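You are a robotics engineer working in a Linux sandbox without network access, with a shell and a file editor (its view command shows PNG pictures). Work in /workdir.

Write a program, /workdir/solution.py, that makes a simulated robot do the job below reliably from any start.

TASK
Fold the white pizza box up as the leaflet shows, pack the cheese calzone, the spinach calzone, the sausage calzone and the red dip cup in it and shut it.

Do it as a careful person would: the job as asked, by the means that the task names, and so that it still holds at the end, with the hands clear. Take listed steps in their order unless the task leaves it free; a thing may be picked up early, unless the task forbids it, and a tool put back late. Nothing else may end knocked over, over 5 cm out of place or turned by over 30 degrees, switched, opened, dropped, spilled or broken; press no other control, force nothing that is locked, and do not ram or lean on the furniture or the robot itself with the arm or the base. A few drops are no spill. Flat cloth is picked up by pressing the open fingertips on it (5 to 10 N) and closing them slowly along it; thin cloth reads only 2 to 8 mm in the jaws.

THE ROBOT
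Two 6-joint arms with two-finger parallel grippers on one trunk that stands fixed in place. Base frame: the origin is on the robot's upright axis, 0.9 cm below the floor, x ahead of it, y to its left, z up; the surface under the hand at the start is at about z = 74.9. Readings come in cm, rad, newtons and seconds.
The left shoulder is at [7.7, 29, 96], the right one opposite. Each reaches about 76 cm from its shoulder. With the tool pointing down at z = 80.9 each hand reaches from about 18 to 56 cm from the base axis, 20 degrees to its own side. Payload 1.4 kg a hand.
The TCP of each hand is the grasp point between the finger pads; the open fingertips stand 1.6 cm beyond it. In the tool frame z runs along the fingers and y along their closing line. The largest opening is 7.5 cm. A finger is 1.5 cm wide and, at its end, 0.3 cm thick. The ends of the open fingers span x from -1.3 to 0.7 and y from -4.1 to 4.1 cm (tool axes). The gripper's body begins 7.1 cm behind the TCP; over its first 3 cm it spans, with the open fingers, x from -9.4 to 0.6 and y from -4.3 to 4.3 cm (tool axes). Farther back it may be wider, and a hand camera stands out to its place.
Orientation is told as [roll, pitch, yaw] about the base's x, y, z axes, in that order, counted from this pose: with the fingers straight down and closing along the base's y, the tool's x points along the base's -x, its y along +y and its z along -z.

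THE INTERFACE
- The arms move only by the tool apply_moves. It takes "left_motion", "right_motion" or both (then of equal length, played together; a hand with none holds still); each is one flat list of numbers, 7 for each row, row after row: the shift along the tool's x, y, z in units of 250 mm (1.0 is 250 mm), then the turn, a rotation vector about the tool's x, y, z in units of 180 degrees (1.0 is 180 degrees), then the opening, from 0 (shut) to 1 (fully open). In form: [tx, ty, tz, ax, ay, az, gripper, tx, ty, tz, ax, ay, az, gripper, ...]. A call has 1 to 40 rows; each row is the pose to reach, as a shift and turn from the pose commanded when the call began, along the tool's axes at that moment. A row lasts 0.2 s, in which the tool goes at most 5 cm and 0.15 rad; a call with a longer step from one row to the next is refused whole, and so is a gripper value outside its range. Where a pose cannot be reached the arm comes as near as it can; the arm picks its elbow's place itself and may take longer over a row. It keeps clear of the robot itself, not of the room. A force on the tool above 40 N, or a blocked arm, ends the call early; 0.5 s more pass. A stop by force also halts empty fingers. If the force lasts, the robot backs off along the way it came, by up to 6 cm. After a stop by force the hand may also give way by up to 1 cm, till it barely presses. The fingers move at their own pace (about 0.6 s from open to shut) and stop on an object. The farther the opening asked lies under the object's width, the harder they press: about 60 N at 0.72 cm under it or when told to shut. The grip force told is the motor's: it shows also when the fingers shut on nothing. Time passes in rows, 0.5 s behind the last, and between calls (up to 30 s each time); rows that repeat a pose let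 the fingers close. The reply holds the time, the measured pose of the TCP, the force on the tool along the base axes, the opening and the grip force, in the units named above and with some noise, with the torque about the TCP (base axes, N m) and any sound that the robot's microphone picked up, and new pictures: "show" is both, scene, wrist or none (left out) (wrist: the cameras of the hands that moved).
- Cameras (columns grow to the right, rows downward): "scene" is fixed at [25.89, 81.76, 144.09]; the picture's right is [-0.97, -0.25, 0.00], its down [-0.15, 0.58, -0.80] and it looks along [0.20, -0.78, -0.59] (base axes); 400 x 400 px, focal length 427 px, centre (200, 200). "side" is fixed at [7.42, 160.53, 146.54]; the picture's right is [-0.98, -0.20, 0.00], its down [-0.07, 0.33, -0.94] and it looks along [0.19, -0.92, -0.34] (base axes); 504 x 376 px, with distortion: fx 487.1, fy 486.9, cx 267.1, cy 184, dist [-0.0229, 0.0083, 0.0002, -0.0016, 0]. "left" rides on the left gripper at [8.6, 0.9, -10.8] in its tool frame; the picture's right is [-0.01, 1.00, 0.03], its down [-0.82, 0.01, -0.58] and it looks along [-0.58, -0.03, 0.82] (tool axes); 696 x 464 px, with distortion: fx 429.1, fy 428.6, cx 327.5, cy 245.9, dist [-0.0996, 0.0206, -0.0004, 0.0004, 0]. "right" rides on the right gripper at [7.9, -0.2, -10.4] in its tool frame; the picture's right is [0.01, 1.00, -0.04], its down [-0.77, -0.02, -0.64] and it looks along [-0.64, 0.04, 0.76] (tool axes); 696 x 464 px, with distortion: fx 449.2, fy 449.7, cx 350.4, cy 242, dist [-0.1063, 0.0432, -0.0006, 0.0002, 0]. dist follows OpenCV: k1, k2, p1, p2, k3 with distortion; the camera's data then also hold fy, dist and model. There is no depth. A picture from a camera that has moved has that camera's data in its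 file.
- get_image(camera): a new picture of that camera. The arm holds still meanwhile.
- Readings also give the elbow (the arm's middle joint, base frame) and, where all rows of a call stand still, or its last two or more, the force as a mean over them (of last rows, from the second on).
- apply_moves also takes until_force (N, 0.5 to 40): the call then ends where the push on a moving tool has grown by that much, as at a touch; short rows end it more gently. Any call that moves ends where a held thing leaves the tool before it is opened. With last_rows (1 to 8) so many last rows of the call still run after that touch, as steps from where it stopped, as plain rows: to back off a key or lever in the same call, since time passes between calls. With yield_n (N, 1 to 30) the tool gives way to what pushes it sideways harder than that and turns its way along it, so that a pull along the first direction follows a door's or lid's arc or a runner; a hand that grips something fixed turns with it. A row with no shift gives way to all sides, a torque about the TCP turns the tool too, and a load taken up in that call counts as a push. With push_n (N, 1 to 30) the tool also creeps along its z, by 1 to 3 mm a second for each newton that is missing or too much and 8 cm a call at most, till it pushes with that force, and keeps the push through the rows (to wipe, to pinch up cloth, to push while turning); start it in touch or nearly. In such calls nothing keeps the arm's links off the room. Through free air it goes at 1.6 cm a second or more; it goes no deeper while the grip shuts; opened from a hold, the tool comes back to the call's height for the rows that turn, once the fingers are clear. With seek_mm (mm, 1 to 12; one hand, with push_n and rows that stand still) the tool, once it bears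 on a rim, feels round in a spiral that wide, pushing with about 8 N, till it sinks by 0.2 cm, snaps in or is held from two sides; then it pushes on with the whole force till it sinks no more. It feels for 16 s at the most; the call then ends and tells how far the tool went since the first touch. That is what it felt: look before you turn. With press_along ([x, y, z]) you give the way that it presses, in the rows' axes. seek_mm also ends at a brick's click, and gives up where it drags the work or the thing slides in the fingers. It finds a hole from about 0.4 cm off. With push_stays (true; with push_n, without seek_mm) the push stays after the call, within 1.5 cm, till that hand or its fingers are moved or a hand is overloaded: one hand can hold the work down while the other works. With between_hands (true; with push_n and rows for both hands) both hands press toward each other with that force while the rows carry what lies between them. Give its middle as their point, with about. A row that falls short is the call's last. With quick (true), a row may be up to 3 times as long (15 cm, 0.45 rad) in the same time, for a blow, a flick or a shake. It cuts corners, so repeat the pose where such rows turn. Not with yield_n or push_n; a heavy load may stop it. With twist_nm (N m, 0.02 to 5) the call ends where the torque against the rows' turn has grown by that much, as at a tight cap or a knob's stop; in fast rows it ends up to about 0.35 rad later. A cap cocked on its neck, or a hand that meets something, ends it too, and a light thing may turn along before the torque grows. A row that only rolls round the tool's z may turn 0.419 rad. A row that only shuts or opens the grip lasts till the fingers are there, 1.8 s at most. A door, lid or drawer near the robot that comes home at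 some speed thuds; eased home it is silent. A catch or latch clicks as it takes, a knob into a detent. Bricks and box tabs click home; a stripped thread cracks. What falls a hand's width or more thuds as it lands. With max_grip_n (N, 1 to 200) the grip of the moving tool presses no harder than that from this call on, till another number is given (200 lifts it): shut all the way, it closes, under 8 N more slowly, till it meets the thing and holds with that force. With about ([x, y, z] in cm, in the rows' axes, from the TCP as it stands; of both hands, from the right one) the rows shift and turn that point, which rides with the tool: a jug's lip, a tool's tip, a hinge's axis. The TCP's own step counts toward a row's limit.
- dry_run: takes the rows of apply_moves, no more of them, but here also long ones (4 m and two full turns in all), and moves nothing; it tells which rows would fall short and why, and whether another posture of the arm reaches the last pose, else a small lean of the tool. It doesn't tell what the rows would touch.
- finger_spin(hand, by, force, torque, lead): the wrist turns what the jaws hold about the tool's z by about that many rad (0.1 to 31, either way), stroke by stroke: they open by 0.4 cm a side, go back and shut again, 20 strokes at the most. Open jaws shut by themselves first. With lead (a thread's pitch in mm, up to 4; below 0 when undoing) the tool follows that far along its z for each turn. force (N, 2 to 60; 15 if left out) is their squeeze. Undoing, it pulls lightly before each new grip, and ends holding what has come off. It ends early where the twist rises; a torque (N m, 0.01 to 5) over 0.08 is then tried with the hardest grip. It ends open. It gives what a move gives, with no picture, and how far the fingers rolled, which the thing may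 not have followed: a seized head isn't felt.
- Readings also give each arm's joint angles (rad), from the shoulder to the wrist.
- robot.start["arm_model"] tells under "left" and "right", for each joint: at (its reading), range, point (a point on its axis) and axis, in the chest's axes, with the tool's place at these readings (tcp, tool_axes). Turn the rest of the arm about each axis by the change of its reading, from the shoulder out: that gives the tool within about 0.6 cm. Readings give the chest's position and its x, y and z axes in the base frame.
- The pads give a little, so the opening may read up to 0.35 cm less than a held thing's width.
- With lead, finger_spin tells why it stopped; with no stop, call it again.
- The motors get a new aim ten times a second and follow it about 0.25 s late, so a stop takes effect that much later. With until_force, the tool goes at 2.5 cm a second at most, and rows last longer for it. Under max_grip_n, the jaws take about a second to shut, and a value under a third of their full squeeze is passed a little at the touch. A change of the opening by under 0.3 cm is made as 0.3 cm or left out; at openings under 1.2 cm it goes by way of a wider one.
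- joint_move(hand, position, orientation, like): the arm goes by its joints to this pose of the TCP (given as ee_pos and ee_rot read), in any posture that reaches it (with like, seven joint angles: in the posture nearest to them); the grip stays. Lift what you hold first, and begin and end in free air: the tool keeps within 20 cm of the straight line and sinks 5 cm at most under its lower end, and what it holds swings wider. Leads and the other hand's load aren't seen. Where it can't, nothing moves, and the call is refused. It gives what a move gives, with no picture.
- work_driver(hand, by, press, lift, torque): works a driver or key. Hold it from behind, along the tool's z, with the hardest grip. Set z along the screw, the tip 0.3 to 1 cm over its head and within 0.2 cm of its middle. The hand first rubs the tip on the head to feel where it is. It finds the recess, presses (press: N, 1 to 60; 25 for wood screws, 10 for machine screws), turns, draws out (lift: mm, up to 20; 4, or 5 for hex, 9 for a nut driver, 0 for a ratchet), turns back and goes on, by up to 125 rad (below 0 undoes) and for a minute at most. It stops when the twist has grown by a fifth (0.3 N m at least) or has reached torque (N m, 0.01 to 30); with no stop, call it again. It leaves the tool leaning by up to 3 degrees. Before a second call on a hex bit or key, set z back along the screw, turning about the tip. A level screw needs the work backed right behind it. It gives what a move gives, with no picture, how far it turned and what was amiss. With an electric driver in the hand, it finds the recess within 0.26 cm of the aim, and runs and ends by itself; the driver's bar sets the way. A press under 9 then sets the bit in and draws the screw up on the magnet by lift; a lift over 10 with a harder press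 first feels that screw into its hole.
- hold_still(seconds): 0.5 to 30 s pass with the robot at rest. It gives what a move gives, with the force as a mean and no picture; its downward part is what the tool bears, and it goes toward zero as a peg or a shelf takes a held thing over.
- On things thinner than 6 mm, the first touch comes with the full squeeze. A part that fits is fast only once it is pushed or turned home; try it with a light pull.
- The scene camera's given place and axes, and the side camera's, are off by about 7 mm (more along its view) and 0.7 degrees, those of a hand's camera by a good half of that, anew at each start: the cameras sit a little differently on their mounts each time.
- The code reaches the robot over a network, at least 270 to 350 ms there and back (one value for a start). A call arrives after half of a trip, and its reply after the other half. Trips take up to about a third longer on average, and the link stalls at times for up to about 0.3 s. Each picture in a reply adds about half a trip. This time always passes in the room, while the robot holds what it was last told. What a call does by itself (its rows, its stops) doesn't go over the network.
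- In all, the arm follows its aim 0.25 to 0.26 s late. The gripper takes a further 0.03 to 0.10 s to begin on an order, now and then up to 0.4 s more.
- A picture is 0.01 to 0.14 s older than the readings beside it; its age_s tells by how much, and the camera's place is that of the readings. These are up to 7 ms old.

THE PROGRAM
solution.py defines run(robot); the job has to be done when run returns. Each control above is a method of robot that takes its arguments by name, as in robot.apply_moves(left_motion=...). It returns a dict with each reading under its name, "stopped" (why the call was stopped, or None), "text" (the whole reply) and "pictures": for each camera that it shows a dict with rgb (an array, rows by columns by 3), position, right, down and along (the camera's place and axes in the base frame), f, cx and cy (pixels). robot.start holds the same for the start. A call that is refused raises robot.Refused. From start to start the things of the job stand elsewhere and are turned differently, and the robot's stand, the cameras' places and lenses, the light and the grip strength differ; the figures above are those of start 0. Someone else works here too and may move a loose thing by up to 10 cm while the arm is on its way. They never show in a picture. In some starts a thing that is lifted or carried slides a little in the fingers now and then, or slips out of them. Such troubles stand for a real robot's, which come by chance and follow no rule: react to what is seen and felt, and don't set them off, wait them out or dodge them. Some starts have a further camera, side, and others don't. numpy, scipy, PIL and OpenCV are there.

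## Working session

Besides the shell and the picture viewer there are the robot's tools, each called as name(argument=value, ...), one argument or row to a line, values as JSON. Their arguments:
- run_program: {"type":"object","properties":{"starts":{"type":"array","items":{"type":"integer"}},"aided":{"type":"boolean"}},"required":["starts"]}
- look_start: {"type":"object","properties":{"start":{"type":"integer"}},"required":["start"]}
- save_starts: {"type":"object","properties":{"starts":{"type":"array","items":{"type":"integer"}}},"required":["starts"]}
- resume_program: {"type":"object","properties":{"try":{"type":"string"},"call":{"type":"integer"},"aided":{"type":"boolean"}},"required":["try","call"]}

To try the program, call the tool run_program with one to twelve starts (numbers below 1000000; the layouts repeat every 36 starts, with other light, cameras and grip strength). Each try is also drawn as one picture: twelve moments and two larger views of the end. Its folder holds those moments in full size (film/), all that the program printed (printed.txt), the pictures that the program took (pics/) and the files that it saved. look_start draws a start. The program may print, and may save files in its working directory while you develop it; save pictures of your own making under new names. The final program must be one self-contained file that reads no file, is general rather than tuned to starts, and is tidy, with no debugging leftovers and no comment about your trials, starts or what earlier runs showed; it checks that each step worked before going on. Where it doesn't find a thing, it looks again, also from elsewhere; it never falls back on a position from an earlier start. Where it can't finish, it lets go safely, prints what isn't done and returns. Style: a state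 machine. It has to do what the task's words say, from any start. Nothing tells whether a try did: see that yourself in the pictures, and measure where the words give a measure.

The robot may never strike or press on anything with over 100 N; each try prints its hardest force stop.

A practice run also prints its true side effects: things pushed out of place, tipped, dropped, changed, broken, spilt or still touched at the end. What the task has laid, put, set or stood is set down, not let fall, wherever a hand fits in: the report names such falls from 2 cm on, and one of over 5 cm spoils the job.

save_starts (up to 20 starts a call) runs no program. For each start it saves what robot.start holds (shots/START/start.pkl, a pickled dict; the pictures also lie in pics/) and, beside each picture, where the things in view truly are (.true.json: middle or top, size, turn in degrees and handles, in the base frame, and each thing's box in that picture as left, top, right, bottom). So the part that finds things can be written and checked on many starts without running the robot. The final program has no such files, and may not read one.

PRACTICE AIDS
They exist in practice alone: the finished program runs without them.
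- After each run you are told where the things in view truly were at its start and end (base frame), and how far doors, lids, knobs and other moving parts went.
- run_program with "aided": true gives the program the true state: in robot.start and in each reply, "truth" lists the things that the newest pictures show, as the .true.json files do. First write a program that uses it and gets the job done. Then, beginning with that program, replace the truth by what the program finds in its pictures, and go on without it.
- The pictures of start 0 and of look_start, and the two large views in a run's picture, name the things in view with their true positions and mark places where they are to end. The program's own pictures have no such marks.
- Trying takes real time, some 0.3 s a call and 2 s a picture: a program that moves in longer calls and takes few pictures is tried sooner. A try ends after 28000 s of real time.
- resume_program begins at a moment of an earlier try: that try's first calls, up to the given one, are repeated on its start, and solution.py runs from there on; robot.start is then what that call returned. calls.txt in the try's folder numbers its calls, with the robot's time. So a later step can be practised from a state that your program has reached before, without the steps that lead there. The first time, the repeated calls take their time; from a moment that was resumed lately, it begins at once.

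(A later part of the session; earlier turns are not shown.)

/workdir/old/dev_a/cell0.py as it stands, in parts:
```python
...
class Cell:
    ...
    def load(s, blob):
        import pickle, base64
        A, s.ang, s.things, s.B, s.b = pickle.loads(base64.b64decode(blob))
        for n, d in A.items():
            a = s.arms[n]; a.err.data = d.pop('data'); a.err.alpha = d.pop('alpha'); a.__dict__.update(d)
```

```bash
cd /workdir && cat dev/plan.py dev/cell.py
```

```text
Choice = collections.namedtuple("Choice", "score arm key poses spheres blockers")
Plan = collections.namedtuple("Plan", "score work help")
NO_PLAN = Plan(-9.0, None, None)
# Where the weight of the blank acts, in the box frame.
WEIGHT = np.array([0.0, 8.5, 0.0])


def stances(tilts, step):
    """Orientations of the hand, by (tilt, direction of the tilt, turn about the fingers)."""
    return {(t, a, s): rot(rz(a * DEG) @ Y * t * DEG) @ rz(s * DEG) @ DOWN
            for t in tilts for a in range(0, 360, step if t else 360) for s in range(0, 360, step)}


STANCES = stances((0, 15, 30, 42), 45)


def middle(name):
    """Where the middle of a panel's free edge lies along its crease."""
    outline = PANELS[name][3]
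    y = apply(inv(crease(name)), np.c_[outline, np.zeros(len(outline))])[:, 1]
    return (y.min() + y.max()) / 2 + (1.5 * np.sign(y.sum()) if "wing" in name else 0)


def upright(fore, flip):
    """Tool orientation in a crease's frame: closing across the crease, leaning along it."""
    return aim((0, 0, 0), (0, np.tan(fore * DEG), -1), (0, flip, 0))[:3, :3]


def corner(R, y=0.0):
    """The lower corner of a fingertip, in the tool frame."""
    return np.array([0.6 if R[2, 0] < 0 else -0.6, y, 1.55])


def placed(R, place, y=0.0):
    return frame(R, place - R @ corner(R, y))


def leaning(fore, flip, roll, place, finger=0.0):
    """Pose, in a crease's frame, with the fingertip that stands so far outward at a place; and that fingertip."""
    U = upright(fore, flip)
    R, y = bent(roll)[:3, :3] @ U, np.sign(U[0, 1]) * finger
    return placed(R, np.asarray(place, float), y), corner(R, y)


class Ways:
    """The ways in which a hand can do something: for each key a cost and the poses passed, at these openings."""

    def __init__(self, keys, cost, poses, widths, touching=(), margin=1.0):
        self.keys = list(keys)
        self.cost = np.array([cost(*key) for key in self.keys], float)
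        self.poses = np.array([poses(*key) for key in self.keys])
        self.widths, self.touching, self.margin = np.array(widths, float), touching, margin
        self.marks = []

    def resting(self, point, cost):
        """Adds a cost that depends on how far inside the table's edges a point of each way lies."""
        self.marks.append((np.array([point(*key) for key in self.keys]), cost))
        return self

    def rank(self, cell, arm, B, tried=()):
        """The choices that this arm has with the box at B, the best first. What was tried before counts less."""
        # A box that has yet to be moved there may stop a little short.
        cost = self.cost + sum(more(cell.inland(apply(B, points)) - 1.2 * (B is not cell.B)) for points, more in self.marks)
        for name, key in tried:
            cost = cost + 0.25 * (name == arm.name) * np.mean(np.array(self.keys) == np.array(key), 1) ** 2
        P = B @ self.poses
        Q = arm.chain.ik(P)[0]
        room = arm.chain.ik(arm.err.roughly_read(P, Q))[1].min(1)
        smooth = np.abs(np.diff(Q, axis=1)).max((1, 2), initial=0) < 2
        ease = np.minimum(room / 0.35, 1)
        fit = np.nonzero(smooth & (room > 0.06) & (ease - cost > -0.4))[0]
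        if not len(fit):
            return []
        S = arm_spheres(arm.chain, Q[fit], self.widths)
        own, bulk, sparse, S = own_gap(arm.chain, S), S[:, :, BULK], S[:, :, SPARSE], S.reshape(len(fit), -1, 4)
        blocks = Blocks(cell.fixed() + [b for n, b in box_blocks(B, cell.ang).items()
                                        if n not in self.touching and b[0][2, 2] < 0.999])
        free = np.min([own, (blocks.gap(bulk) - self.margin) / 2, (lowest(bulk) - cell.table - 0.6) / 1.2], (0, 2))
        low = S[..., 2] - S[..., 3] < cell.table + 4
        hit = np.zeros((len(fit), len(cell.food)), bool)
        for k, food in enumerate(cell.food):
            hit[np.nonzero(low)[0][gap_between(S[low][:, None], food.spheres(cell.table)) < self.margin], k] = True
        score = np.minimum(ease[fit], free) - cost[fit] - 2 * hit @ [food.toll for food in cell.food]
        return [Choice(score[k], arm, self.keys[fit[k]], self.poses[fit[k]], sparse[k],
                       list(itertools.compress(cell.food, hit[k]))) for k in np.argsort(-score) if free[k] > 0]

    def best(self, cell, *arms):
        choices = [choice for arm in arms for choice in self.rank(cell, arm, cell.B)[:1]]
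        return max(choices, key=lambda choice: choice.score, default=None)


@functools.cache
def holds(*ys):
    """The ways to hold the blank down with shut fingers."""
    return Ways([(x, y, *stance) for x in (-6, 0, 6) for y in ys for stance in STANCES],
                lambda x, y, tilt, *_: 0.004 * tilt,
                lambda x, y, *stance: [placed(STANCES[stance], np.array([x, y, z])) for z in (CARD / 2, 6)],
                0).resting(lambda x, y, *_: (x, y, 0), lambda inland: 9 * (inland < 2))


def view(cell, arm, point, distance, width=0.0, slant=np.zeros(3)):
    """A picture of a point from about this far above, slanting either way along a direction as far as the arm can."""
    mount = cell.mounts[arm.name]
    sight = unit(mount[:3, :3] @ (0, -0.22 if width else -0.28, 1))

    def cost(*stance):
        return 0.6 * min(np.linalg.norm(STANCES[stance] @ sight + unit(Z + s * slant)) for s in (1, -1))

    def poses(*stance):
        R = STANCES[stance]
        return [inv(cell.B) @ frame(R, point - R @ (mount[:3, 3] + distance * sight))]

    choice = Ways(STANCES, cost, poses, width, margin=2).best(cell, arm)
    if not choice:
        return []
    cell.park(arm.other)
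    arm.go(cell.B @ choice.poses[0], width, show="wrist")
    return cell.fresh


def overview(cell, point, distance, slant=np.zeros(3)):
    """Pictures of a point of the box by both hands in turn."""
    return [shot for arm in cell.arms.values()
            for shot in view(cell, arm, apply(cell.B, point), distance, slant=cell.B[:3, :3] @ slant)]


def press(arm, T, force):
    """Lowers the fingertips to the pose T and presses them down."""
    arm.line([above(T, 1), T, above(T, -0.4)], step=1.2)
    arm.bear(-force * Z)


class Step:
    """A piece of work on the box, by one hand (ways) and perhaps with the help of the other (helps)."""

    ways = helps = swept = None
    STATION = (40.5, 15, 177)

    def __init__(self, cell, name):
        self.cell, self.name, self.C, self.changes = cell, name, crease(name, cell.ang), [name]
        self.tried = cell.tried[type(self).__name__, name]

    @property
    def H(self):
        """The frame of the crease, in the base frame."""
        return self.cell.B @ self.C

    def mismatch(self, key, places):
        """The cost of the helping hand being at these places while the other works in this way."""
        return 0.0

    def plan(self, B, least=-1.0):
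        """The best plan with the box at B, if its score is over the least."""
        best = NO_PLAN
        for arm in self.cell.arms.values():
            works = [w for w in self.ways.rank(self.cell, arm, B, self.tried)[:60] if w.score > max(least, best.score)]
            if works and not self.helps:
                best = Plan(works[0].score, works[0], None)
            helps = [h for h in self.helps.rank(self.cell, arm.other, B) if not h.blockers] if works and self.helps else []
            if not helps:
                continue
            scores = np.array([h.score for h in helps])
            places, spheres = np.array([h.poses[0, :3, 3] for h in helps]), np.array([h.spheres[0] for h in helps])
            if self.swept:
                scores -= 9 * (self.swept.gap(moved(inv(B), spheres)) < 1.5)
            for work in works:
                both = np.minimum(scores, work.score) - self.mismatch(work.key, places)
                fit = np.nonzero(both > max(least, best.score + 0.02))[0]
                if len(fit):
                    gap = gap_between(spheres[fit], work.spheres.reshape(-1, 4))
                    both = np.where(gap > 4, np.minimum(both[fit], (gap - 4) / 4), -9)
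                    k = (both + 0.001 * np.minimum(gap, 20)).argmax()
                    best = max(best, Plan(both[k], work, helps[fit[k]]), key=lambda plan: plan.score)
        return best

    def perform(self, plan):
        cell, arm = self.cell, plan.work.arm
        self.tried.append((arm.name, plan.work.key))
        cell.park(arm if plan.help else arm.other)
        if plan.help:
            self.hold(plan.help)
        self.work(arm, plan.work.key, plan)
        if plan.help:
            arm.other.rise(7)
        cell.box.loosen(0.6, 1.5)
        self.review(arm)

    def review(self, arm):
        """Finds out from two pictures how far the work has got."""
        cell = self.cell
        T, low, high = box_blocks(cell.B, cell.ang)[self.name]
        point = apply(T, (low + high) / 2)
        point += 3 * unit(cell.B[:3, 3] - point)
        shots = [shot for slant in (0, 1) for shot in view(cell, arm, point, 36, slant=slant * self.H[:3, 0])
                 or view(cell, arm.other, point, 36, slant=slant * self.H[:3, 0])]
        cell.inspect(shots, self.changes)
        cell.watch(shots)

    def hold(self, choice):
        """The helping hand presses the blank down."""
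        self.approach(choice.arm, choice.poses[1], 0)
        press(choice.arm, self.cell.B @ choice.poses[0], 20)
        self.cell.box.loosen(0.3, 0.5)

    def approach(self, arm, pose, width):
        """Goes to a pose over the box and checks there that it has not moved."""
        arm.go(self.cell.B @ pose, width, show="wrist")
        self.cell.confirm_box()


def handles(cell):
    return [n for n in ("side+", "side-") if cell.ang[n] > 55]


class Move(Step):
    """Grips a raised panel and slides the box by it toward a place. A panel that is bent too far is set back by that."""

    # The angle at which each panel is gripped, and the largest at which it may stay.
    ANGLES = {"side": (87, 91.5), "wing": (93, 101), "flap": (72, 77)}

    def __init__(self, cell, name, target):
        super().__init__(cell, name)
        self.target = target
        self.way = way = inv(cell.B) @ target
        C = self.C @ bent(self.ANGLES[name.rstrip("+-")][0] - 90) @ shift(0, middle(name), 0)

        def poses(tilt, flip, u, share):
            grip = C @ leaning(tilt * flip, flip, 0, (0, u, 2.5))[0]
            return [above(between(np.eye(4), way, t * share), z) @ grip for t, z in ((0, 6), (0, 0), (0.5, 0), (1, 0), (1, 6))]

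        self.ways = Ways(itertools.product(range(-40, 21, 10), (1, -1), (0, -3, 3), (1, 0.5)),
                         lambda tilt, flip, u, share: 0.005 * abs(tilt) + 0.02 * abs(u) + 1.2 * (1 - share),
                         poses, 4.5, PANELS)

    def work(self, arm, key, plan):
        cell, (hover, grip) = self.cell, plan.work.poses[:2]
        self.approach(arm, hover, 5)
        arm.line(cell.B @ grip, step=1)
        arm.settle(0.4)
        arm.jaws(0, 6, max_grip_n=35)
        if arm.width < 0.08:
            raise Fault(f"the {self.name} is not between the fingers")
        start, end = cell.B, between(cell.B, cell.B @ self.way, key[3])
        if apart(start, end)[0] > 0.1 or apart(start, end)[1] > 0.01:
            arm.line([above(between(start, end, t), 0.7) @ grip for t in np.linspace(0, 1, 6)] + [end @ grip], 1, 0.04)
        cell.shift_box(end)
        arm.jaws(4, max_grip_n=200)
        arm.rise(7)
        self.tried.clear()


class Drag(Step):
    """Slides the blank toward a place, without turning it, by the fingertips pressed on it."""

    def __init__(self, cell, target):
        super().__init__(cell, "back")
        self.target, self.changes = target, []
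        way = apply(inv(cell.B) @ target, WEIGHT) - WEIGHT
        self.along = unit(way + 1e-6)
        self.way = way + 0.8 * self.along

        def cost(x, y, tilt, turn):
            arm = (x, y, 0) - WEIGHT
            return 0.06 * abs(cross(arm, self.along)[2]) - 0.01 * min(arm @ self.along, 0) + 0.004 * abs(tilt)

        def poses(x, y, tilt, turn):
            return [placed(rz(turn * DEG) @ rot(Y * tilt * DEG) @ DOWN, (x, y, z) + t * self.way)
                    for t, z in ((0, 6), (0, CARD / 2), (1, CARD / 2), (1, 6))]

        self.ways = Ways(itertools.product((0, -5, 5), (-2, 3, 8, 13, 19), range(-30, 31, 15), range(0, 360, 45)),
                         cost, poses, 7.5)
        for t in (0, 1):
            self.ways.resting(lambda x, y, *_: (x, y, 0) + t * self.way, lambda inland: 9 * (inland < 5))

    def work(self, arm, key, plan):
        cell = self.cell
        self.approach(arm, plan.work.poses[0], 7.5)
        press(arm, cell.B @ plan.work.poses[1], 14)
        start, R = arm.pose(), cell.B[:3, :3]
        arm.nudge(R @ self.way, 0.8, push=R @ self.along * 6 - 14 * Z, loose=True)
        cell.shift_box(shift(*(arm.pose() - start)[:3, 3] * (1, 1, 0) - R @ self.along * 0.8) @ cell.B)
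        arm.rise(8)


def outline_spheres(angles):
    """Small spheres along the edges of all panels, in the box frame."""
    rims = {n: np.r_[rim_points(PANELS[n][3], 2.5)[0], PANELS[n][3]] for n in PANELS}
    P = np.vstack([apply(T, np.c_[rims[n], np.zeros(len(rims[n]))]) for n, T in unfold(angles).items()])
    return np.c_[P, np.full(len(P), 0.1)]


def stations(cell, ideal, moves):
    """Poses at which the box could be worked on, as (cost, pose, food in the way), the cheapest first."""
    s = -np.sign(cell.B[0, 0])
    x, y, yaw = ideal[0], s * ideal[1], 90 + s * (ideal[2] - 90)

    def price(B):
        return 0.012 * np.hypot(B[0, 3] - x, B[1, 3] - y) + 0.006 * abs(wrap(yaw_of(B) - yaw * DEG)) / DEG

    yield price(cell.B), cell.B, []
    outline = outline_spheres(cell.ang)
    fixed, loose = Blocks(cell.fixed()), [f for f in cell.food if not cell.in_box(f)]
    turns = {k: yaw + 8 * k for k in range(-5, 6)} if handles(cell) else {0: yaw_of(cell.B) / DEG}
    grid = [level(x + 2.5 * i, y + 3 * j, turns[k], cell.B[2, 3])
            for i, j, k in itertools.product(range(-4, 7), range(-5, 6), turns)
            if max(abs(i), abs(j), abs(k)) < 2 or (i + j + k) % 2 == 0]
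    for B in sorted(grid, key=price):
        if cell.inland(apply(B, [WEIGHT, (0, 0, 0)])).min() < 6:
            continue
        swept = moved(np.array([between(cell.B, B, t) for t in np.linspace(0, 1, 9)]), outline)
        gaps = [fixed.gap(swept) - 1] + [gap_between(swept, f.spheres(cell.table)) for f in loose]
        close = [(gap[1:] < min(1.5, gap[0] - 0.2)).any() for gap in gaps]
        if not close[0]:
            repeats = max(sum(apart(B, move.target)[0] < 1 for move in moves) - 1, 0)
            yield price(B) + 0.2 + 0.15 * len(moves) + 0.4 * repeats, B, list(itertools.compress(loose, close[1:]))


def best_station(cell, step, plan, moves):
    """Where to do a step that has this plan where these moves have left the box; and what food is in the way."""
    best, budget = (-np.inf, None, None), 60
    for cost, B, blockers in stations(cell, step.STATION, moves):
        if 0.6 - cost < best[0] or budget == 0:
            break
        cost += sum(food.toll for food in blockers)
        if 0.6 - cost > best[0]:
            there = plan if B is cell.B else step.plan(B, max(best[0] + cost, -1))
            budget -= best[0] > -np.inf
            if there.work and min(there.score, 0.6) - cost > best[0]:
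                best = (min(there.score, 0.6) - cost, B, blockers + there.work.blockers)
    if best[1] is None:
        raise Fault(f"the {step.name} is out of reach")
    return best[1:]
class Cell:
    """The robot and what it knows of the things before it."""

    def __init__(self, robot):
        self.robot = robot
        self.arms = {name: Arm(self, name) for name in SIDE}
        self.box = Belief({"scene": Errors(), **{name: arm.err for name, arm in self.arms.items()}})
        self.food, self.edges, self.clicks = [], [], 0
        self.tried = collections.defaultdict(list)
        # Until the leaflet has been seen, the hands keep out of all the room where it may stand.
        self.leaflet = (np.eye(4), (50, -50, 0), (100, 50, 101))
        self.take(robot.start)
        self.mounts = {shot.camera: shot.mount for shot in self.fresh}

    @property
    def B(self):
        return self.box.B

    @property
    def ang(self):
        return self.box.angles

    @property
    def table(self):
        return self.B[2, 3] - CARD / 2

    def call(self, control, **arguments):
        return self.take(getattr(self.robot, control)(**arguments))

    def take(self, reply):
        for arm in self.arms.values():
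            arm.update(reply)
        self.clicks += str(reply.get("heard")).count("click")
        self.fresh = [self.shot(p, c) for c, p in (reply.get("pictures") or {}).items() if c in self.box.errors]
        return reply

    def shot(self, picture, camera):
        shot = Shot(picture, camera, self.arms[camera].read if camera in SIDE else None)
        self.box.place(shot)
        for name, arm in self.arms.items():
            shot.hide(np.vstack([arm.spheres(), moved(arm.pose(), arm.burden)]), 0.4 if name == camera else 1.0)
        shot.hide_block(*TRUNK[0])
        return shot

    def snap(self, camera):
        self.call("get_image", camera=camera)
        return self.fresh[0]

    def study(self, shots=None):
        """Learns from the pictures that agree with the box as it is known; tells whether none disagreed."""
        return min(self.box.study(shot)[1] for shot in shots or self.fresh) >= 0

    def weigh(self, shots, T=None, guess=None):
        """The evidence of these pictures, and the sum of their verdicts, for the box lying about at T or for a guess."""
        trial = copy.deepcopy(self.box)
        trial.assume(guess or {})
        if T is not None:
            trial.B = T
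            trial.loosen(2, 3)
        return np.sum([trial.study(copy.copy(shot)) for shot in shots], 0)

    def find_box(self, shots, span, turn):
        """Searches one picture after the other for the box, till most of them agree on a place."""
        lids = [{}] + [SHUT, {"back": 10, "lid": 0}] * int(self.ang["back"] > 12)
        trials = [(*self.weigh(shots, self.B, lid), self.B, lid, shots) for lid in lids]
        for k, shot in enumerate(shots):
            if k and max(trials, key=lambda t: t[0])[1] > 0.6 * len(shots):
                break
            self.box.place(shot)
            order = shots[k:] + shots[:k]
            trials += [(*self.weigh(order, T, lid), T, lid, order)
                       for lid in lids for T in search_box(shot, self.B, {**self.ang, **lid}, span, turn)]
        evidence, _, T, lid, order = max(trials, key=lambda t: t[0])
        if evidence < 50:
            raise Fault("the box is not in sight")
        self.box.assume(lid)
        self.shift_box(T)
        self.study(order)

    def shift_box(self, T):
        """Takes note that the box, with what lies in it, has come to about this pose."""
        for food in filter(self.in_box, self.food):
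            food.put(T @ inv(self.B) @ food.pose(0))
        self.box.B = T
        self.box.loosen(2, 3.5)

    def in_box(self, food):
        return np.abs(food.within(self.B)).max() < 10

    def on_lid(self, food):
        return (np.abs(food.within(self.B) - (0, 24)) < (10, 14)).all()

    def on_blank(self, food):
        return self.in_box(food) or self.on_lid(food)

    def confirm_box(self):
        """Makes sure by the fresh pictures that the box still lies where the work was planned."""
        before, shots = self.B, self.fresh
        if not self.study():
            shots = [self.snap("scene")] + [s for s in shots if s.camera in SIDE]
            others = [T for T in search_box(shots[0], before, self.ang, 12.5, 30) if apart(T, before)[0] > 2]
            if any(self.weigh(shots, T)[0] > self.weigh(shots, before)[0] for T in others):
                raise Fault("the box has moved")
            self.box.loosen(1.5, 3)
            self.study(shots)
        if apart(before, self.B)[0] > 3.5:
            raise Fault("the box has moved")

    def inspect(self, shots, names):
        """Measures these creases anew, and any other whose panel does not show where it should."""
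        box, before = self.box, dict(self.ang)
        box.assume()
        for name in NAMES[1:]:
            if name in names or sum(fit["support"][name] for fit in map(box.fit, shots) if fit) < -4:
                options = guesses("front" if box.latched and name in LATCHED else name)
                # A latched front has no angles to adjust, so it cannot gain from stray edges as the others do.
                box.assume(max([{}] + options, key=lambda guess: self.weigh(shots, guess=guess)[0] + 3 * (not guess)
                               + 70 * (guess is LATCHED)))
        if max((box.study(shot)[1] for shot in shots), default=0) < 1:
            box.assume(before)
            raise Fault("the box does not look as it should")

    def map(self, shot):
        raised = [b for b in box_blocks(self.B, self.ang).values() if b[0][2, 2] < 0.95]
        self.box.place(shot)
        return Map(shot, self.table, raised + [self.leaflet])

    def watch(self, shots=None):
        """Keeps track of the food by these pictures."""
        covered = self.ang["back"] > 30
        for view in map(self.map, shots or self.fresh):
            self.food = [f for f in self.food if covered and self.in_box(f) or not view.lacks(f)]
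            for new in view.food():
                old = min((f for f in self.food if f.kind == new.kind), key=new.off, default=None)
                if not old or old.off(new) > 2.5 + max(old.doubt, new.doubt):
                    self.food += [new] * bool(self.inland(np.r_[new.place, 0]) > -4)
                    continue
                old.score += new.score
                if new.doubt < old.doubt or old.off(new) > 1 + 2.5 * new.doubt:
                    old.place, old.yaw, old.doubt = new.place, new.yaw, new.doubt
        self.food.sort(key=lambda f: -f.score)
        self.food = [f for kind, n in WANTED.items() for f in [g for g in self.food if g.kind == kind][:n]]

    def food_missing(self):
        return len(self.food) < sum(WANTED.values())

    def inland(self, P):
        """How far points lie inside the table's edges."""
        return np.min([apply(inv(T), P)[..., 0] for T in self.edges], 0)

    def fixed(self):
        return TRUNK + [self.leaflet]

    def things(self):
        food = [(f.pose(self.table), (-4, -2.5, 0), (4, 2.5, 2.5)) for f in self.food]
        return food + list(box_blocks(self.B, self.ang).values())

    def without(self, food):
        """The cell as it would be without this piece of food."""
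        cell = copy.copy(self)
        cell.food = [f for f in self.food if f is not food]
        return cell

    def gauge(self, arm, width):
        """A function that tells how far the arm, at given joint angles, stays from everything."""
        blocks = Blocks(self.fixed() + self.things())
        other = arm.other.spheres()[SPARSE]

        def gap(q):
            S = arm_spheres(arm.chain, q, width)
            laden = np.concatenate([S, moved(arm.chain.fk(q), arm.burden)], -2)
            return np.min([blocks.gap(laden), lowest(laden) - self.table,
                           gap_between(S[..., SPARSE, :], other) - 2, own_gap(arm.chain, S)], 0)

        return gap

    def park(self, *arms):
        for arm in arms:
            s = SIDE[arm.name]
            T = pose_of([27, 44 * s, 97], [0, -0.15, 0.5 * s])
            if apart(arm.pose(), T)[0] > 3:
                arm.go(T, 7.5)
```

```bash
cd /workdir && cat dev/dev.py dev/x8.py; ls runs | tail -15; cat tools/lg.py | head -60
```

```text
# ---- development only ----
import pickle as _pk, time as _time, sys as _sys, base64 as _b64, zlib as _zl
TRUE = {'right side': 'side+', 'left side': 'side-', 'front wall': 'front', 'wall top': 'rim', 'inner wall': 'inner', 'back wall': 'back', 'lid': 'lid', 'lid flap': 'flap',
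        'right lid wing': 'wing+', 'left lid wing': 'wing-', 'right front ear': 'front ear+', 'left front ear': 'front ear-', 'right back ear': 'back ear+', 'left back ear': 'back ear-'}
MOCK = False; ECHO = False; STOP = globals().get('STOP'); BLOB = globals().get('BLOB'); MAXFAULT = globals().get('MAXFAULT', 6)
def short(n): return n.replace('front ear', 'fe').replace('back ear', 'be').replace('side', 's').replace('wing', 'w')
def fmt(k): return ','.join(f'{v:g}' for v in k)


class Logged:
    def __init__(s, robot):
        s._r = robot; s.start = robot.start; s.Refused = robot.Refused; s.log = []; s.n = 0; s.lines = []; s.tru = dict.fromkeys(PANELS, 0.0); s.food = {}; s.b = None; s.peak = {}
        s._add('start', {}, robot.start)
    def _add(s, name, kw, o):
        d = {k: v for k, v in o.items() if k not in ('pictures',)}; d['pictures'] = {}
        for c, p in (o.get('pictures') or {}).items():
            if not MOCK: p = dict(p); p['png'] = cv2.imencode('.png', p.pop('rgb')[:, :, ::-1])[1]; d['pictures'][c] = p
        f = _sys._getframe(2); names = []
        while f and f.f_code.co_name != 'visit': names.append(f.f_code.co_name); f = f.f_back
        s.log.append(dict(n=s.n, call=name, kw=kw, out=d, tag='<'.join(n for n in names if n not in ('call', 'send', 'advance', 'perform', 'g', 'wrapped'))[:60]))
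        T = {t['name']: t for t in o.get('truth', [])}
        for k, v in TRUE.items():
            if 'white pizza box ' + k in T: s.tru[v] = T['white pizza box ' + k]['now']; s.peak[v] = max(s.peak.get(v, 0), s.tru[v])
        s.food.update({n: t for n, t in T.items() if 'calzone' in n or 'dip cup' in n}); s.b = T.get('white pizza box', s.b)
        if o.get('heard'): s.say('  heard', o['heard'])
    def say(s, *a):
        s.lines.append(f'[{s.n}] ' + ' '.join(map(str, a)))
        if ECHO: print(s.lines[-1], flush=True)
    def __getattr__(s, name):
        f = getattr(s._r, name)
        def g(**kw):
            o = f(**kw); s.n += 1; s._add(name, kw, o); return o
        return g


def patch(cls, name):
    def deco(g):
        f = getattr(cls, name)
        def wrapped(*a, **k): return g(f, *a, **k)
        setattr(cls, name, wrapped)
    return deco


def who(c): return f'{c.arm.name[0]}({fmt(c.key)})' if c else ''


@patch(Step, 'perform')
def g(f, s, plan):
    R.peak = {}; R.notes = []; n0 = R.n
    try: f(s, plan)
    finally:
        c = s.cell; names = family('front') + ['side+', 'side-', 'front ear+', 'front ear-'] if isinstance(s, Roll) else family('back') + ['back ear+', 'back ear-'] if s.name == 'lid' else family(s.name)[:2] + [PANELS[s.name][0]] * ('ear' in s.name or s.name == 'inner')
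        R.say(f'{n0}', type(s).__name__, short(s.name), who(plan.work), who(plan.help), f'v{plan.score:.2f}', *R.notes, f'^{R.peak.get(s.name, 0):.0f}', *[f'{short(n)}={R.tru[n]:.0f}({c.ang[n]:.0f})' for n in names],
              f'| {c.B[0, 3]:.1f} {c.B[1, 3]:.1f} {yaw_of(c.B) / DEG % 360:.0f}', *([f"e{R.b['centre'][0] - c.B[0, 3]:.1f},{R.b['centre'][1] - c.B[1, 3]:.1f},{wrap(R.b['yaw'] * DEG - yaw_of(c.B)) / DEG:.0f}"] if R.b and not MOCK else []))


@patch(Fold, 'swing')
def g(f, s, *a, **k):
    n = R.n; r = f(s, *a, **k); R.notes.append(f'sw{r:.0f}/{R.n - n}'); return r


@patch(Sweep, 'meet_edge')
def g(f, s, *a):
    C = s.C; r = f(s, *a); R.notes.append(f'm{(inv(C) @ s.C)[0, 3]:.1f}'); return r


@patch(ShutLid, 'follow')
def g(f, s, arm, key, start, end, *a):
    if end in (150, 163) and not MOCK: R.get_image(camera='scene')
    return f(s, arm, key, start, end, *a)


@patch(Carry, 'pick')
def g(f, s, arm, grasp):
    r = f(s, arm, grasp); R.notes.append(f'w{arm.width} d{(r - grasp)[:3, 3].round(1)}'); return r


@patch(Carry, 'perform')
def g(f, s):
    R.notes = []; n0 = R.n; p = s.food.place
    try: f(s)
    finally:
        T = s.targets[s.choice.key[-1]][1]; t = min(R.food.values(), key=lambda t: np.linalg.norm(s.food.place - t['centre'][:2]), default=None)
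        R.say(n0, 'Carry', s.food.kind, p.round(), who(s.choice), f'v{s.score:.2f} to {T[:2, 3].round(1)}{yaw_of(T) / DEG:.0f}', *R.notes, 'seen', apply(inv(s.cell.B), np.r_[s.food.place, 0])[:2].round(1), f'{s.food.doubt:.1f}',
              *(['true', apply(inv(level(*R.b['centre'][:2], R.b['yaw'], R.b['centre'][2])), t['centre']).round(1), t['tilt']] if t and not MOCK else []))


@patch(Map, 'misses')
def g(f, s, food):
    r = f(s, food); rim = s.silhouette(apply(food.pose(0), LOOKS[food.kind][0]))[0]; n = min((x for x in s.food() if x.kind == food.kind), key=food.off, default=None)
    R.say('  hover', food.kind, 'MISS' * bool(r), f'shown {s.at(s.shown, rim).mean():.2f}', n and f'off {n.off(food):.2f} score {n.score:.2f}'); return r


@patch(Rake, 'perform')
def g(f, s):
    n0 = R.n; p = s.food.place; nm = min(R.food, key=lambda n: np.linalg.norm(p - R.food[n]['centre'][:2]), default=None); t0 = R.food.get(nm)
    try: f(s)
    finally:
        t = R.food.get(nm)
        R.say(n0, 'Rake', nm and nm[:3], p.round(), who(s.choice), f'v{s.choice.score:.2f}', *(['true', np.round(t0['centre'][:2]), t0['yaw'], np.round(t['centre'][:2]), t['yaw']] if t and not MOCK else []))


@patch(Belief, 'study')
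def g(f, s, shot):
    r = f(s, shot)
    if r[1] < 0 and s is J.cell.box: R.say('  disagrees', shot.camera, round(r[0]))
    return r


CASES = []; CHEAT = globals().get('CHEAT')
@patch(Cell, 'inspect')
def g(f, c, shots, names):
    if not MOCK:
        S = [{**{k: v for k, v in s.__dict__.items() if k not in ('rgb', 'grey', 'light', 'warmth')}, 'png': cv2.imencode('.png', s.rgb[:, :, ::-1])[1], 'hidden': cv2.imencode('.png', s.hidden.astype(np.uint8))[1]} for s in shots]
        CASES.append(dict(n=R.n, step=type(J.step).__name__, names=list(names), shots=S, tru=dict(R.tru), b=R.b, box=copy.deepcopy({k: v for k, v in c.box.__dict__.items() if k != 'errors'}),
                          weights={n: e.weights.copy() for n, e in c.box.errors.items()}, food=[dict(x.__dict__) for x in c.food], edges=c.edges, tfood=copy.deepcopy(R.food), leaflet=c.leaflet))
    try: f(c, shots, names)
    finally:
        bad = [n for n, a in c.ang.items() if abs(a - R.tru[n]) > (18 if n in ('rim', 'inner') else 8)] if R.b and not MOCK else []
        if bad: R.say('  MISREAD', *[f'{short(n)}={R.tru[n]:.0f}({c.ang[n]:.0f})' for n in bad])
        if bad and CHEAT: c.box.assume(LATCHED if R.tru['rim'] > 65 and R.tru['front'] > 80 else {n: R.tru[n] for n in family('front')} if c.box.latched else {}); c.box.assume({n: R.tru[n] for n in bad if not (c.box.latched and n in LATCHED)})


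def dumps(j):
    c = j.cell; d = {k: v for k, v in c.__dict__.items() if k not in ('robot', 'arms', 'box', 'fresh', 'food', 'tried')}
    K = {k: v for k, v in c.box.__dict__.items() if k != 'errors'}; K['P'] = np.linalg.cholesky(K['P'] + 1e-9 * np.eye(len(K['P']))).astype(np.float32)
    return _zl.compress(_pk.dumps(({n: {k: v for k, v in a.__dict__.items() if k not in ('cell', 'chain', 'err')} for n, a in c.arms.items()}, {n: e.weights for n, e in c.box.errors.items()}, K, d,
                                   [f.__dict__ for f in c.food], {k: v for k, v in c.tried.items() if isinstance(k, tuple)}, j.state.name, j.stage.name, R.n)))


def loads(j, blob):
    c = j.cell; A, E, K, d, F, tried, state, stage, R.n = _pk.loads(_zl.decompress(blob)); c.__dict__.update(d); L = K['P'].astype(float); K['P'] = L @ L.T; c.box.__dict__.update(K)
    for n in A: c.arms[n].__dict__.update(A[n])
    for n in E: c.box.errors[n].weights = E[n]
    c.food = [Food.__new__(Food) for _ in F]
    for f, v in zip(c.food, F): f.toll = 0.12; f.alarms = 0; f.__dict__.update(v)
    c.tried.update(tried); j.state, j.stage, j.first = State[state], State[stage], []


@patch(Job, 'visit')
def g(f, j, state):
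    if not MOCK: R.log[-1]['state'] = dumps(j)
    if state.name == STOP or j.visits[State.RECOVER] >= MAXFAULT: return State.DONE
    t = _time.process_time(); nxt = f(j, state); c = j.cell
    if nxt is State.RECOVER: R.say('FAULT', state.name, j.trouble[:110])
    elif state in (State.SURVEY, State.RECOVER, State.FIND_FOOD, State.CHECK, State.READY):
        R.say(state.name, f'{c.B[:3, 3].round(1)} {yaw_of(c.B) / DEG % 360:.0f}', R.b and (R.b['centre'], R.b['yaw']), f'inland {c.edges and c.inland(c.B[:3, 3]).round(1)}', *[f'{x.kind[:2]}{x.place.round()}' for x in c.food],
              *([a.offset[:3, 3].round(1) for a in c.arms.values()] if state is State.SURVEY else [f'{short(n)}={R.tru[n]:.0f}({a:.0f})' for n, a in c.ang.items() if abs(a - R.tru[n]) > 8 or state is State.CHECK and n in ('lid', 'back')] * (not MOCK)))
    if _time.process_time() - t > 25: R.say('  slow', round(_time.process_time() - t))
    return nxt


def run(robot):
    import traceback
    global R, J
    R = Logged(robot); t = _time.process_time(); J = None
    try:
        J = Job(R)
        if BLOB and robot.start['clock'] > 0: loads(J, _b64.b64decode(BLOB[min(BLOB, key=lambda t: abs(t - robot.start['clock']))]))
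        globals().get('main', Job.run)(J)
    except Exception:
        R.say('ERROR', *[l + '\n' for l in traceback.format_exc().split('\n') if l.strip(' ~^')][-9:])
    R.say('END', J and J.stage.name, 'faults', J and J.visits[State.RECOVER], 'cpu', round(_time.process_time() - t))
    if not MOCK: _pk.dump(R.log, open('log.pkl', 'wb')); _pk.dump((robot.start['arm_model'], CASES), open('cases.pkl', 'wb')); open('notes.txt', 'w').write('\n'.join(R.lines) + '\n'); print(R.lines[-1])
MAXFAULT = 9
Job.VISITS.update({State.SHUT: 8, State.PACK: 20, State.FIND_FOOD: 7})
090_start385
090_start386
091_start383
092_start361
092_start366
092_start368
092_start376
092_start381
092_start387
092_start389
092_start390
092_start391
092_start392
092_start394
092_start395
"""python3 tools/lg.py RUN a b [panel or thing ...]: hand in the (believed at step start) box frame, true box shift"""
import pickle,glob,sys,numpy as np,zlib
for m in 'head kin cam box solid see'.split(): exec(open(f'/workdir/dev/{m}.py').read())
TRUE=eval(open('/workdir/dev/dev.py').read().split('TRUE = ')[1].split('}')[0]+'}')
d=sorted(glob.glob(f'/workdir/runs/{sys.argv[1]}*'))[0]; L=pickle.load(open(d+'/log.pkl','rb')); tru={}; b=None
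ch={h:Chain(h,pickle.load(open('/workdir/shots/18/start.pkl','rb'))['arm_model'][h]) for h in SIDE}; er={h:Errors(ch[h]) for h in SIDE}; st=None
f=lambda v,n=1:','.join(f'{x:.{n}f}' for x in v)
for e in L:
    o=e['out']
    for t in o.get('truth',[]):
        n=t['name'].replace('white pizza box ','')
        if n=='white pizza box': b=level(*t['centre'][:2],t['yaw'],t['centre'][2]); tilt=t['tilt']
        else: tru[TRUE.get(n,n.split()[0])]=t
    if st and int(sys.argv[2])<=e['n']<=int(sys.argv[3]):
        A,E,K=pickle.loads(zlib.decompress(st))[:3]
        for h in [k[:-7] for k in e['kw'] if 'motion' in k]:
            er[h].weights=E[h]; T=inv(K['B'])@er[h].true(pose_of(o[h+'_ee_pos'],o[h+'_ee_rot']))@A[h]['offset']; M=inv(b0)@b
            print(e['n'],h[0],'<'.join(e['tag'].split('<')[:2])[:18],f(apply(T,TIP)),'F',f(K['B'][:3,:3].T@o[h+'_contact_force'],0),f"w{o[h+'_grip_width']} g{o[h+'_gripper_force']:.0f}",'box',f(M[:2,3]),f'{yaw_of(M)/DEG:.0f}',f't{tilt}'*(tilt>0),
                  *['-' if n not in tru else f"{tru[n]['now']:.0f}" if 'now' in tru[n] else f(apply(inv(b),tru[n]['centre']))+f"/{tru[n]['yaw']:.0f}/{tru[n]['tilt']}" for n in sys.argv[4:]],(o['stopped'] or '')[:70])
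    if 'state' in e: st=e['state']; b0=b
```

```bash
cd /workdir && python3 tools/lg.py 092_start389 600 609; python3 tools/lg.py 092_start394 696 705; grep -n -E '^ *(605|606|607)\b' runs/092_start389/calls.txt | cut -c1-600
```

```text
600 l line<tuck -0.4,-8.4,7.7 F -6,-5,-1 w0.0 g41 box -0.5,0.1 -0  
601 r line<follow 3.9,-1.6,7.1 F 2,4,2 w0.0 g40 box -0.5,1.0 -0  
602 l line<tuck -0.5,-15.2,6.9 F 5,3,1 w0.0 g41 box -0.5,1.0 -0  
603 r line<follow 4.1,-1.7,6.2 F 4,10,7 w0.0 g41 box -0.5,1.0 -0  
604 r line<follow 3.5,-2.8,6.2 F 3,8,7 w0.0 g41 box -1.0,0.1 -2  
605 r line<follow 3.5,-2.7,6.1 F 1,0,13 w0.0 g40 box -1.0,0.1 -2  
606 r bear<work 3.4,-3.1,6.0 F -1,-4,0 w0.0 g0 box -1.0,0.1 -2  stopped in row 22 (right hand): the force on the tool passed its limit
607 l bear<release -0.4,-15.1,6.9 F 2,3,1 w0.0 g41 box 0.0,0.0 -0  
608 l jaws<release -0.4,-15.1,6.9 F 3,3,1 w0.0 g41 box 0.0,0.0 -0  
609 l line<rise -0.1,-15.1,9.7 F -0,1,-2 w0.0 g41 box 0.0,0.0 -0  
696 l line<tuck -0.4,-8.6,8.0 F -4,-4,-2 w0.0 g36 box -0.2,0.4 1  
697 r line<follow 0.1,0.2,7.0 F 3,4,2 w0.0 g40 box -0.2,0.8 1  
698 l line<tuck -0.3,-14.5,7.0 F 5,3,-0 w0.0 g36 box -0.2,0.8 1  
699 r line<follow 0.2,-0.1,5.8 F 6,6,7 w0.0 g41 box -0.2,0.8 1  
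700 r line<follow -0.2,-0.5,5.8 F 6,7,7 w0.0 g41 box -0.5,0.5 2  
701 r line<follow -0.2,-0.5,5.8 F 8,8,10 w0.0 g41 box -0.5,0.5 2  
702 r bear<work -0.3,-0.7,5.6 F 1,0,0 w0.0 g0 box -0.5,0.5 2  stopped in row 5 (right hand): the force on the tool passed its limit 
703 l bear<release -0.2,-14.4,7.1 F 3,3,0 w0.0 g37 box 0.0,0.0 -0  
704 l jaws<release -0.2,-14.4,7.1 F 5,1,1 w0.0 g36 box 0.0,0.0 -0  
705 l line<rise -0.1,-14.2,10.1 F 0,2,-3 w0.0 g36 box 0.0,0.0 -0  
605:605 1863.7 s apply_moves
606:606 1868.8 s apply_moves
607:607 1870.2 s apply_moves
```

```bash
cd /workdir && python3 - <<'P'
import pickle,glob,numpy as np
for r,n in (('092_start389',606),('092_start394',702)):
    L=pickle.load(open(f'runs/{r}/log.pkl','rb'))
    for e in L[n-1:n+1]:
        o=e['out']; print(o['stopped'], o['text'][-500:]); print(o['right_joint angles'] if 'right_joint angles' in o else [k for k in o])
        m=np.array(e['kw']['right_motion']).reshape(-1,7); print((m[:6,:3]*25).round(2), (m[:6,3:6]*180).round(1))
P
# how all lid presses ended in last runs
python3 - <<'P'
import pickle,glob,numpy as np
for d in sorted(glob.glob('/workdir/runs/09[0-2]_*')):
    try: L=pickle.load(open(d+'/log.pkl','rb'))
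    except Exception: continue
    for e in L:
        if e['tag'].startswith('bear<work'):
            for h in ('left','right'):
                m=e['kw'].get(h+'_motion')
                if m and len(m)>200: o=e['out']; print(d[-12:],e['n'],h,o[h+'_contact_force'],np.round(o[h+'_joint angles'],2),(o['stopped'] or '')[:100])
P
```

```text
None 39, 36.31, 112.91]
right_ee_pos: [41.57, 17.91, 81.71]
right_ee_rot: [0.295, -0.569, -0.187]
right_contact_force: [-1.4, -0.4, 13.3]
right_ft_torque: [-0.05, 0.13, 0.03]
right_grip_width: 0.0
right_gripper_force: 40.5
right_joint angles: [0.976, 1.045, 0.0, 0.979, 0.586, 1.937, 0.976]
right_elbow: [19.89, -9.4, 109.2]
right joints allow a turn about the tool's z of: [1.047, -3.142]
chest position: [-0.02, -0.02, 95.99]
chest axes: [[1.0, 0.0, 0.0003], [0.0, 1.0, 0.0002], [-0.0003, -0.0002, 1.0]]
[0.976, 1.045, 0.0, 0.979, 0.586, 1.937, 0.976]
[[ 0.54 -0.41  0.37]
 [ 1.24 -1.11  0.85]
 [ 1.67 -1.53  1.2 ]
 [ 1.67 -1.53  1.2 ]] [[ 0.3  0.4 -0.1]
 [ 1.1  1.4 -0.3]
 [ 1.6  2.  -0.2]
 [ 1.6  2.  -0.2]]
stopped in row 22 (right hand): the force on the tool passed its limit at 64 N (the readings are from after the stop); the commanded pose is now the measured one dth: 0.0
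right_gripper_force: 0.0
right_joint angles: [0.976, 1.044, 0.0, 0.998, 0.546, 1.934, 0.977]
right_elbow: [19.91, -9.49, 109.29]
right joints allow a turn about the tool's z of: [1.047, -3.142]
chest position: [0.0, -0.0, 95.99]
chest axes: [[1.0, 0.0, 0.0], [0.0, 1.0, 0.0], [0.0, 0.0, 1.0]]
stops so far: 1, the hardest at 64 N
stopped in row 22 (right hand): the force on the tool passed its limit at 64 N (the readings are from after the stop); the commanded pose is now the measured one
[0.976, 1.044, 0.0, 0.998, 0.546, 1.934, 0.977]
[[ 1.9  -1.73  0.8 ]
 [ 4.22 -3.98  2.03]
 [ 6.48 -6.3   3.02]
 [ 6.48 -6.3   3.02]
 [ 6.48 -6.3   3.02]
 [ 6.48 -6.3   3.02]] [[ 2.9  2.8 -1.9]
 [ 6.4  6.1 -3.9]
 [ 9.9  9.4 -5.8]
 [ 9.9  9.4 -5.8]
 [ 9.9  9.4 -5.8]
 [ 9.9  9.4 -5.8]]
None 19.99, 35.21, 119.0]
right_ee_pos: [39.76, 15.01, 80.94]
right_ee_rot: [0.269, -0.487, 0.028]
right_contact_force: [-6.4, -8.7, 9.6]
right_ft_torque: [-0.02, 0.12, 0.03]
right_grip_width: 0.0
right_gripper_force: 40.7
right_joint angles: [0.929, 0.923, 0.0, 1.223, 0.473, 1.759, 0.784]
right_elbow: [19.8, -11.49, 111.9]
right joints allow a turn about the tool's z of: [1.222, -2.967]
chest position: [-0.01, -0.01, 96.0]
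chest axes: [[1.0, 0.0, 0.0002], [0.0, 1.0, 0.0001], [-0.0002, -0.0001, 1.0]]
[0.929, 0.923, 0.0, 1.223, 0.473, 1.759, 0.784]
[[ 0.28 -0.17  0.14]
 [ 0.37  0.    0.49]
 [ 0.37  0.    0.49]] [[ 0.2  0.4  0.3]
 [-0.3  0.3  0.9]
 [-0.3  0.3  0.9]]
stopped in row 5 (right hand): the force on the tool passed its limit at 55 N (the readings are from after the stop); the commanded pose is now the measured one dth: 0.0
right_gripper_force: 0.0
right_joint angles: [0.929, 0.934, 0.0, 1.215, 0.468, 1.756, 0.785]
right_elbow: [19.89, -11.41, 111.69]
right joints allow a turn about the tool's z of: [1.222, -2.967]
chest position: [-0.0, -0.0, 96.0]
chest axes: [[1.0, 0.0, 0.0], [0.0, 1.0, 0.0], [0.0, 0.0, 1.0]]
stops so far: 1, the hardest at 55 N
stopped in row 5 (right hand): the force on the tool passed its limit at 55 N (the readings are from after the stop); the commanded pose is now the measured one
[0.929, 0.934, 0.0, 1.215, 0.468, 1.756, 0.785]
[[ 2.16 -2.12  0.58]
 [ 4.42 -4.08  1.63]
 [ 6.65 -6.09  2.46]
 [ 6.65 -6.09  2.46]
 [ 6.65 -6.09  2.46]
 [ 6.65 -6.09  2.46]] [[ 3.8  3.8 -1.5]
 [ 7.1  7.2 -2.7]
 [10.3 10.6 -3.9]
 [10.3 10.6 -3.9]
 [10.3 10.6 -3.9]
 [10.3 10.6 -3.9]]
090_start360 637 right [-2.0, -2.5, 22.6] [0.89 0.97 0.   1.11 0.57 1.83 0.91] 
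090_start373 651 right [-3.0, -4.6, 19.9] [0.81 0.96 0.   1.13 0.61 1.63 0.9 ] 
090_start373 678 right [4.6, 4.3, 11.3] [0.76 1.01 0.   1.03 0.87 1.36 0.82] 
090_start373 710 right [-2.8, -2.8, 16.3] [0.79 0.98 0.   1.12 0.5  1.75 0.86] 
090_start373 737 right [5.8, 3.2, 14.3] [0.72 1.02 0.   1.   0.78 1.47 0.8 ] 
090_start377 725 right [-2.0, -2.7, 21.1] [0.91 0.98 0.   1.08 0.6  1.83 0.97] 
090_start377 753 right [-2.4, -3.3, 20.4] [0.84 1.04 0.   0.93 0.78 1.66 0.91] 
090_start377 779 right [0.7, 0.8, 21.0] [0.93 1.05 0.   0.9  0.82 1.69 1.  ] 
090_start377 803 right [1.0, 0.0, 19.6] [0.84 1.08 0.   0.84 0.96 1.52 0.92] 
090_start377 830 right [0.4, 0.0, 13.3] [0.92 1.05 0.   0.93 0.67 1.83 0.96] 
090_start378 561 right [3.8, 3.2, 13.1] [0.85 1.04 0.   0.95 0.92 1.4  0.83] 
090_start380 662 right [1.9, 2.4, 10.9] [0.89 0.99 0.   1.12 0.45 1.83 0.94] 
090_start382 738 right [-1.9, -4.3, 21.1] [0.93 1.06 0.   1.   0.61 1.86 0.88] 
090_start382 769 right [-0.6, -1.2, 20.7] [1.02 1.07 0.   0.97 0.65 1.88 0.92] 
090_start384 611 right [-0.8, -2.1, 23.0] [0.89 1.03 0.   1.05 0.62 1.84 0.91] 
090_start386 582 right [-0.3, -1.6, 19.7] [0.92 1.03 0.   1.04 0.62 1.92 1.01] 
091_start383 698 right [-2.3, -2.1, 24.2] [0.92 1.05 0.   1.02 0.68 1.86 0.97] 
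092_start361 557 right [-0.8, -1.4, 22.1] [0.82 1.   0.   1.08 0.68 1.67 0.93] 
092_start376 600 right [1.8, 1.3, 15.0] [0.74 0.98 0.   1.05 0.88 1.37 0.77] 
092_start381 714 right [0.3, -0.1, 21.5] [0.68 0.94 0.   1.16 0.94 1.38 0.75] 
092_start387 655 left [2.8, -1.2, 18.9] [0.69 0.96 0.   1.11 0.91 1.39 0.72] 
092_start387 683 left [1.5, 1.0, 21.0] [0.68 0.81 0.   1.38 0.69 1.5  0.72] 
092_start387 710 left [5.1, -3.4, 14.9] [0.67 1.02 0.   0.98 0.87 1.5  0.7 ] 
092_start389 606 right [1.4, 3.5, 0.2] [0.98 1.04 0.   1.   0.55 1.93 0.98] stopped in row 22 (right hand): the force on the tool passed its limit at 64 N (the readings are fro
092_start389 641 right [-2.3, -4.8, 22.6] [0.87 1.06 0.   0.96 0.62 1.89 0.91] 
092_start391 695 right [0.7, 1.2, 21.8] [0.97 1.1  0.   0.86 0.68 1.89 1.06] 
092_start392 785 right [-1.4, -1.5, 23.8] [0.91 1.11 0.   0.92 0.57 1.87 0.93] 
092_start394 702 right [-0.8, -0.6, 0.5] [0.93 0.93 0.   1.22 0.47 1.76 0.78] stopped in row 5 (right hand): the force on the tool passed its limit at 55 N (the readings are from
092_start395 611 right [-1.2, -1.3, 24.1] [0.71 1.   0.   1.03 0.88 1.52 0.78] 
092_start395 642 right [1.5, -1.5, 22.9] [0.71 0.93 0.   1.16 0.94 1.4  0.76] 
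092_start395 671 right [-3.4, -3.3, 24.5] [0.78 0.91 0.   1.25 0.5  1.79 0.81] 
```

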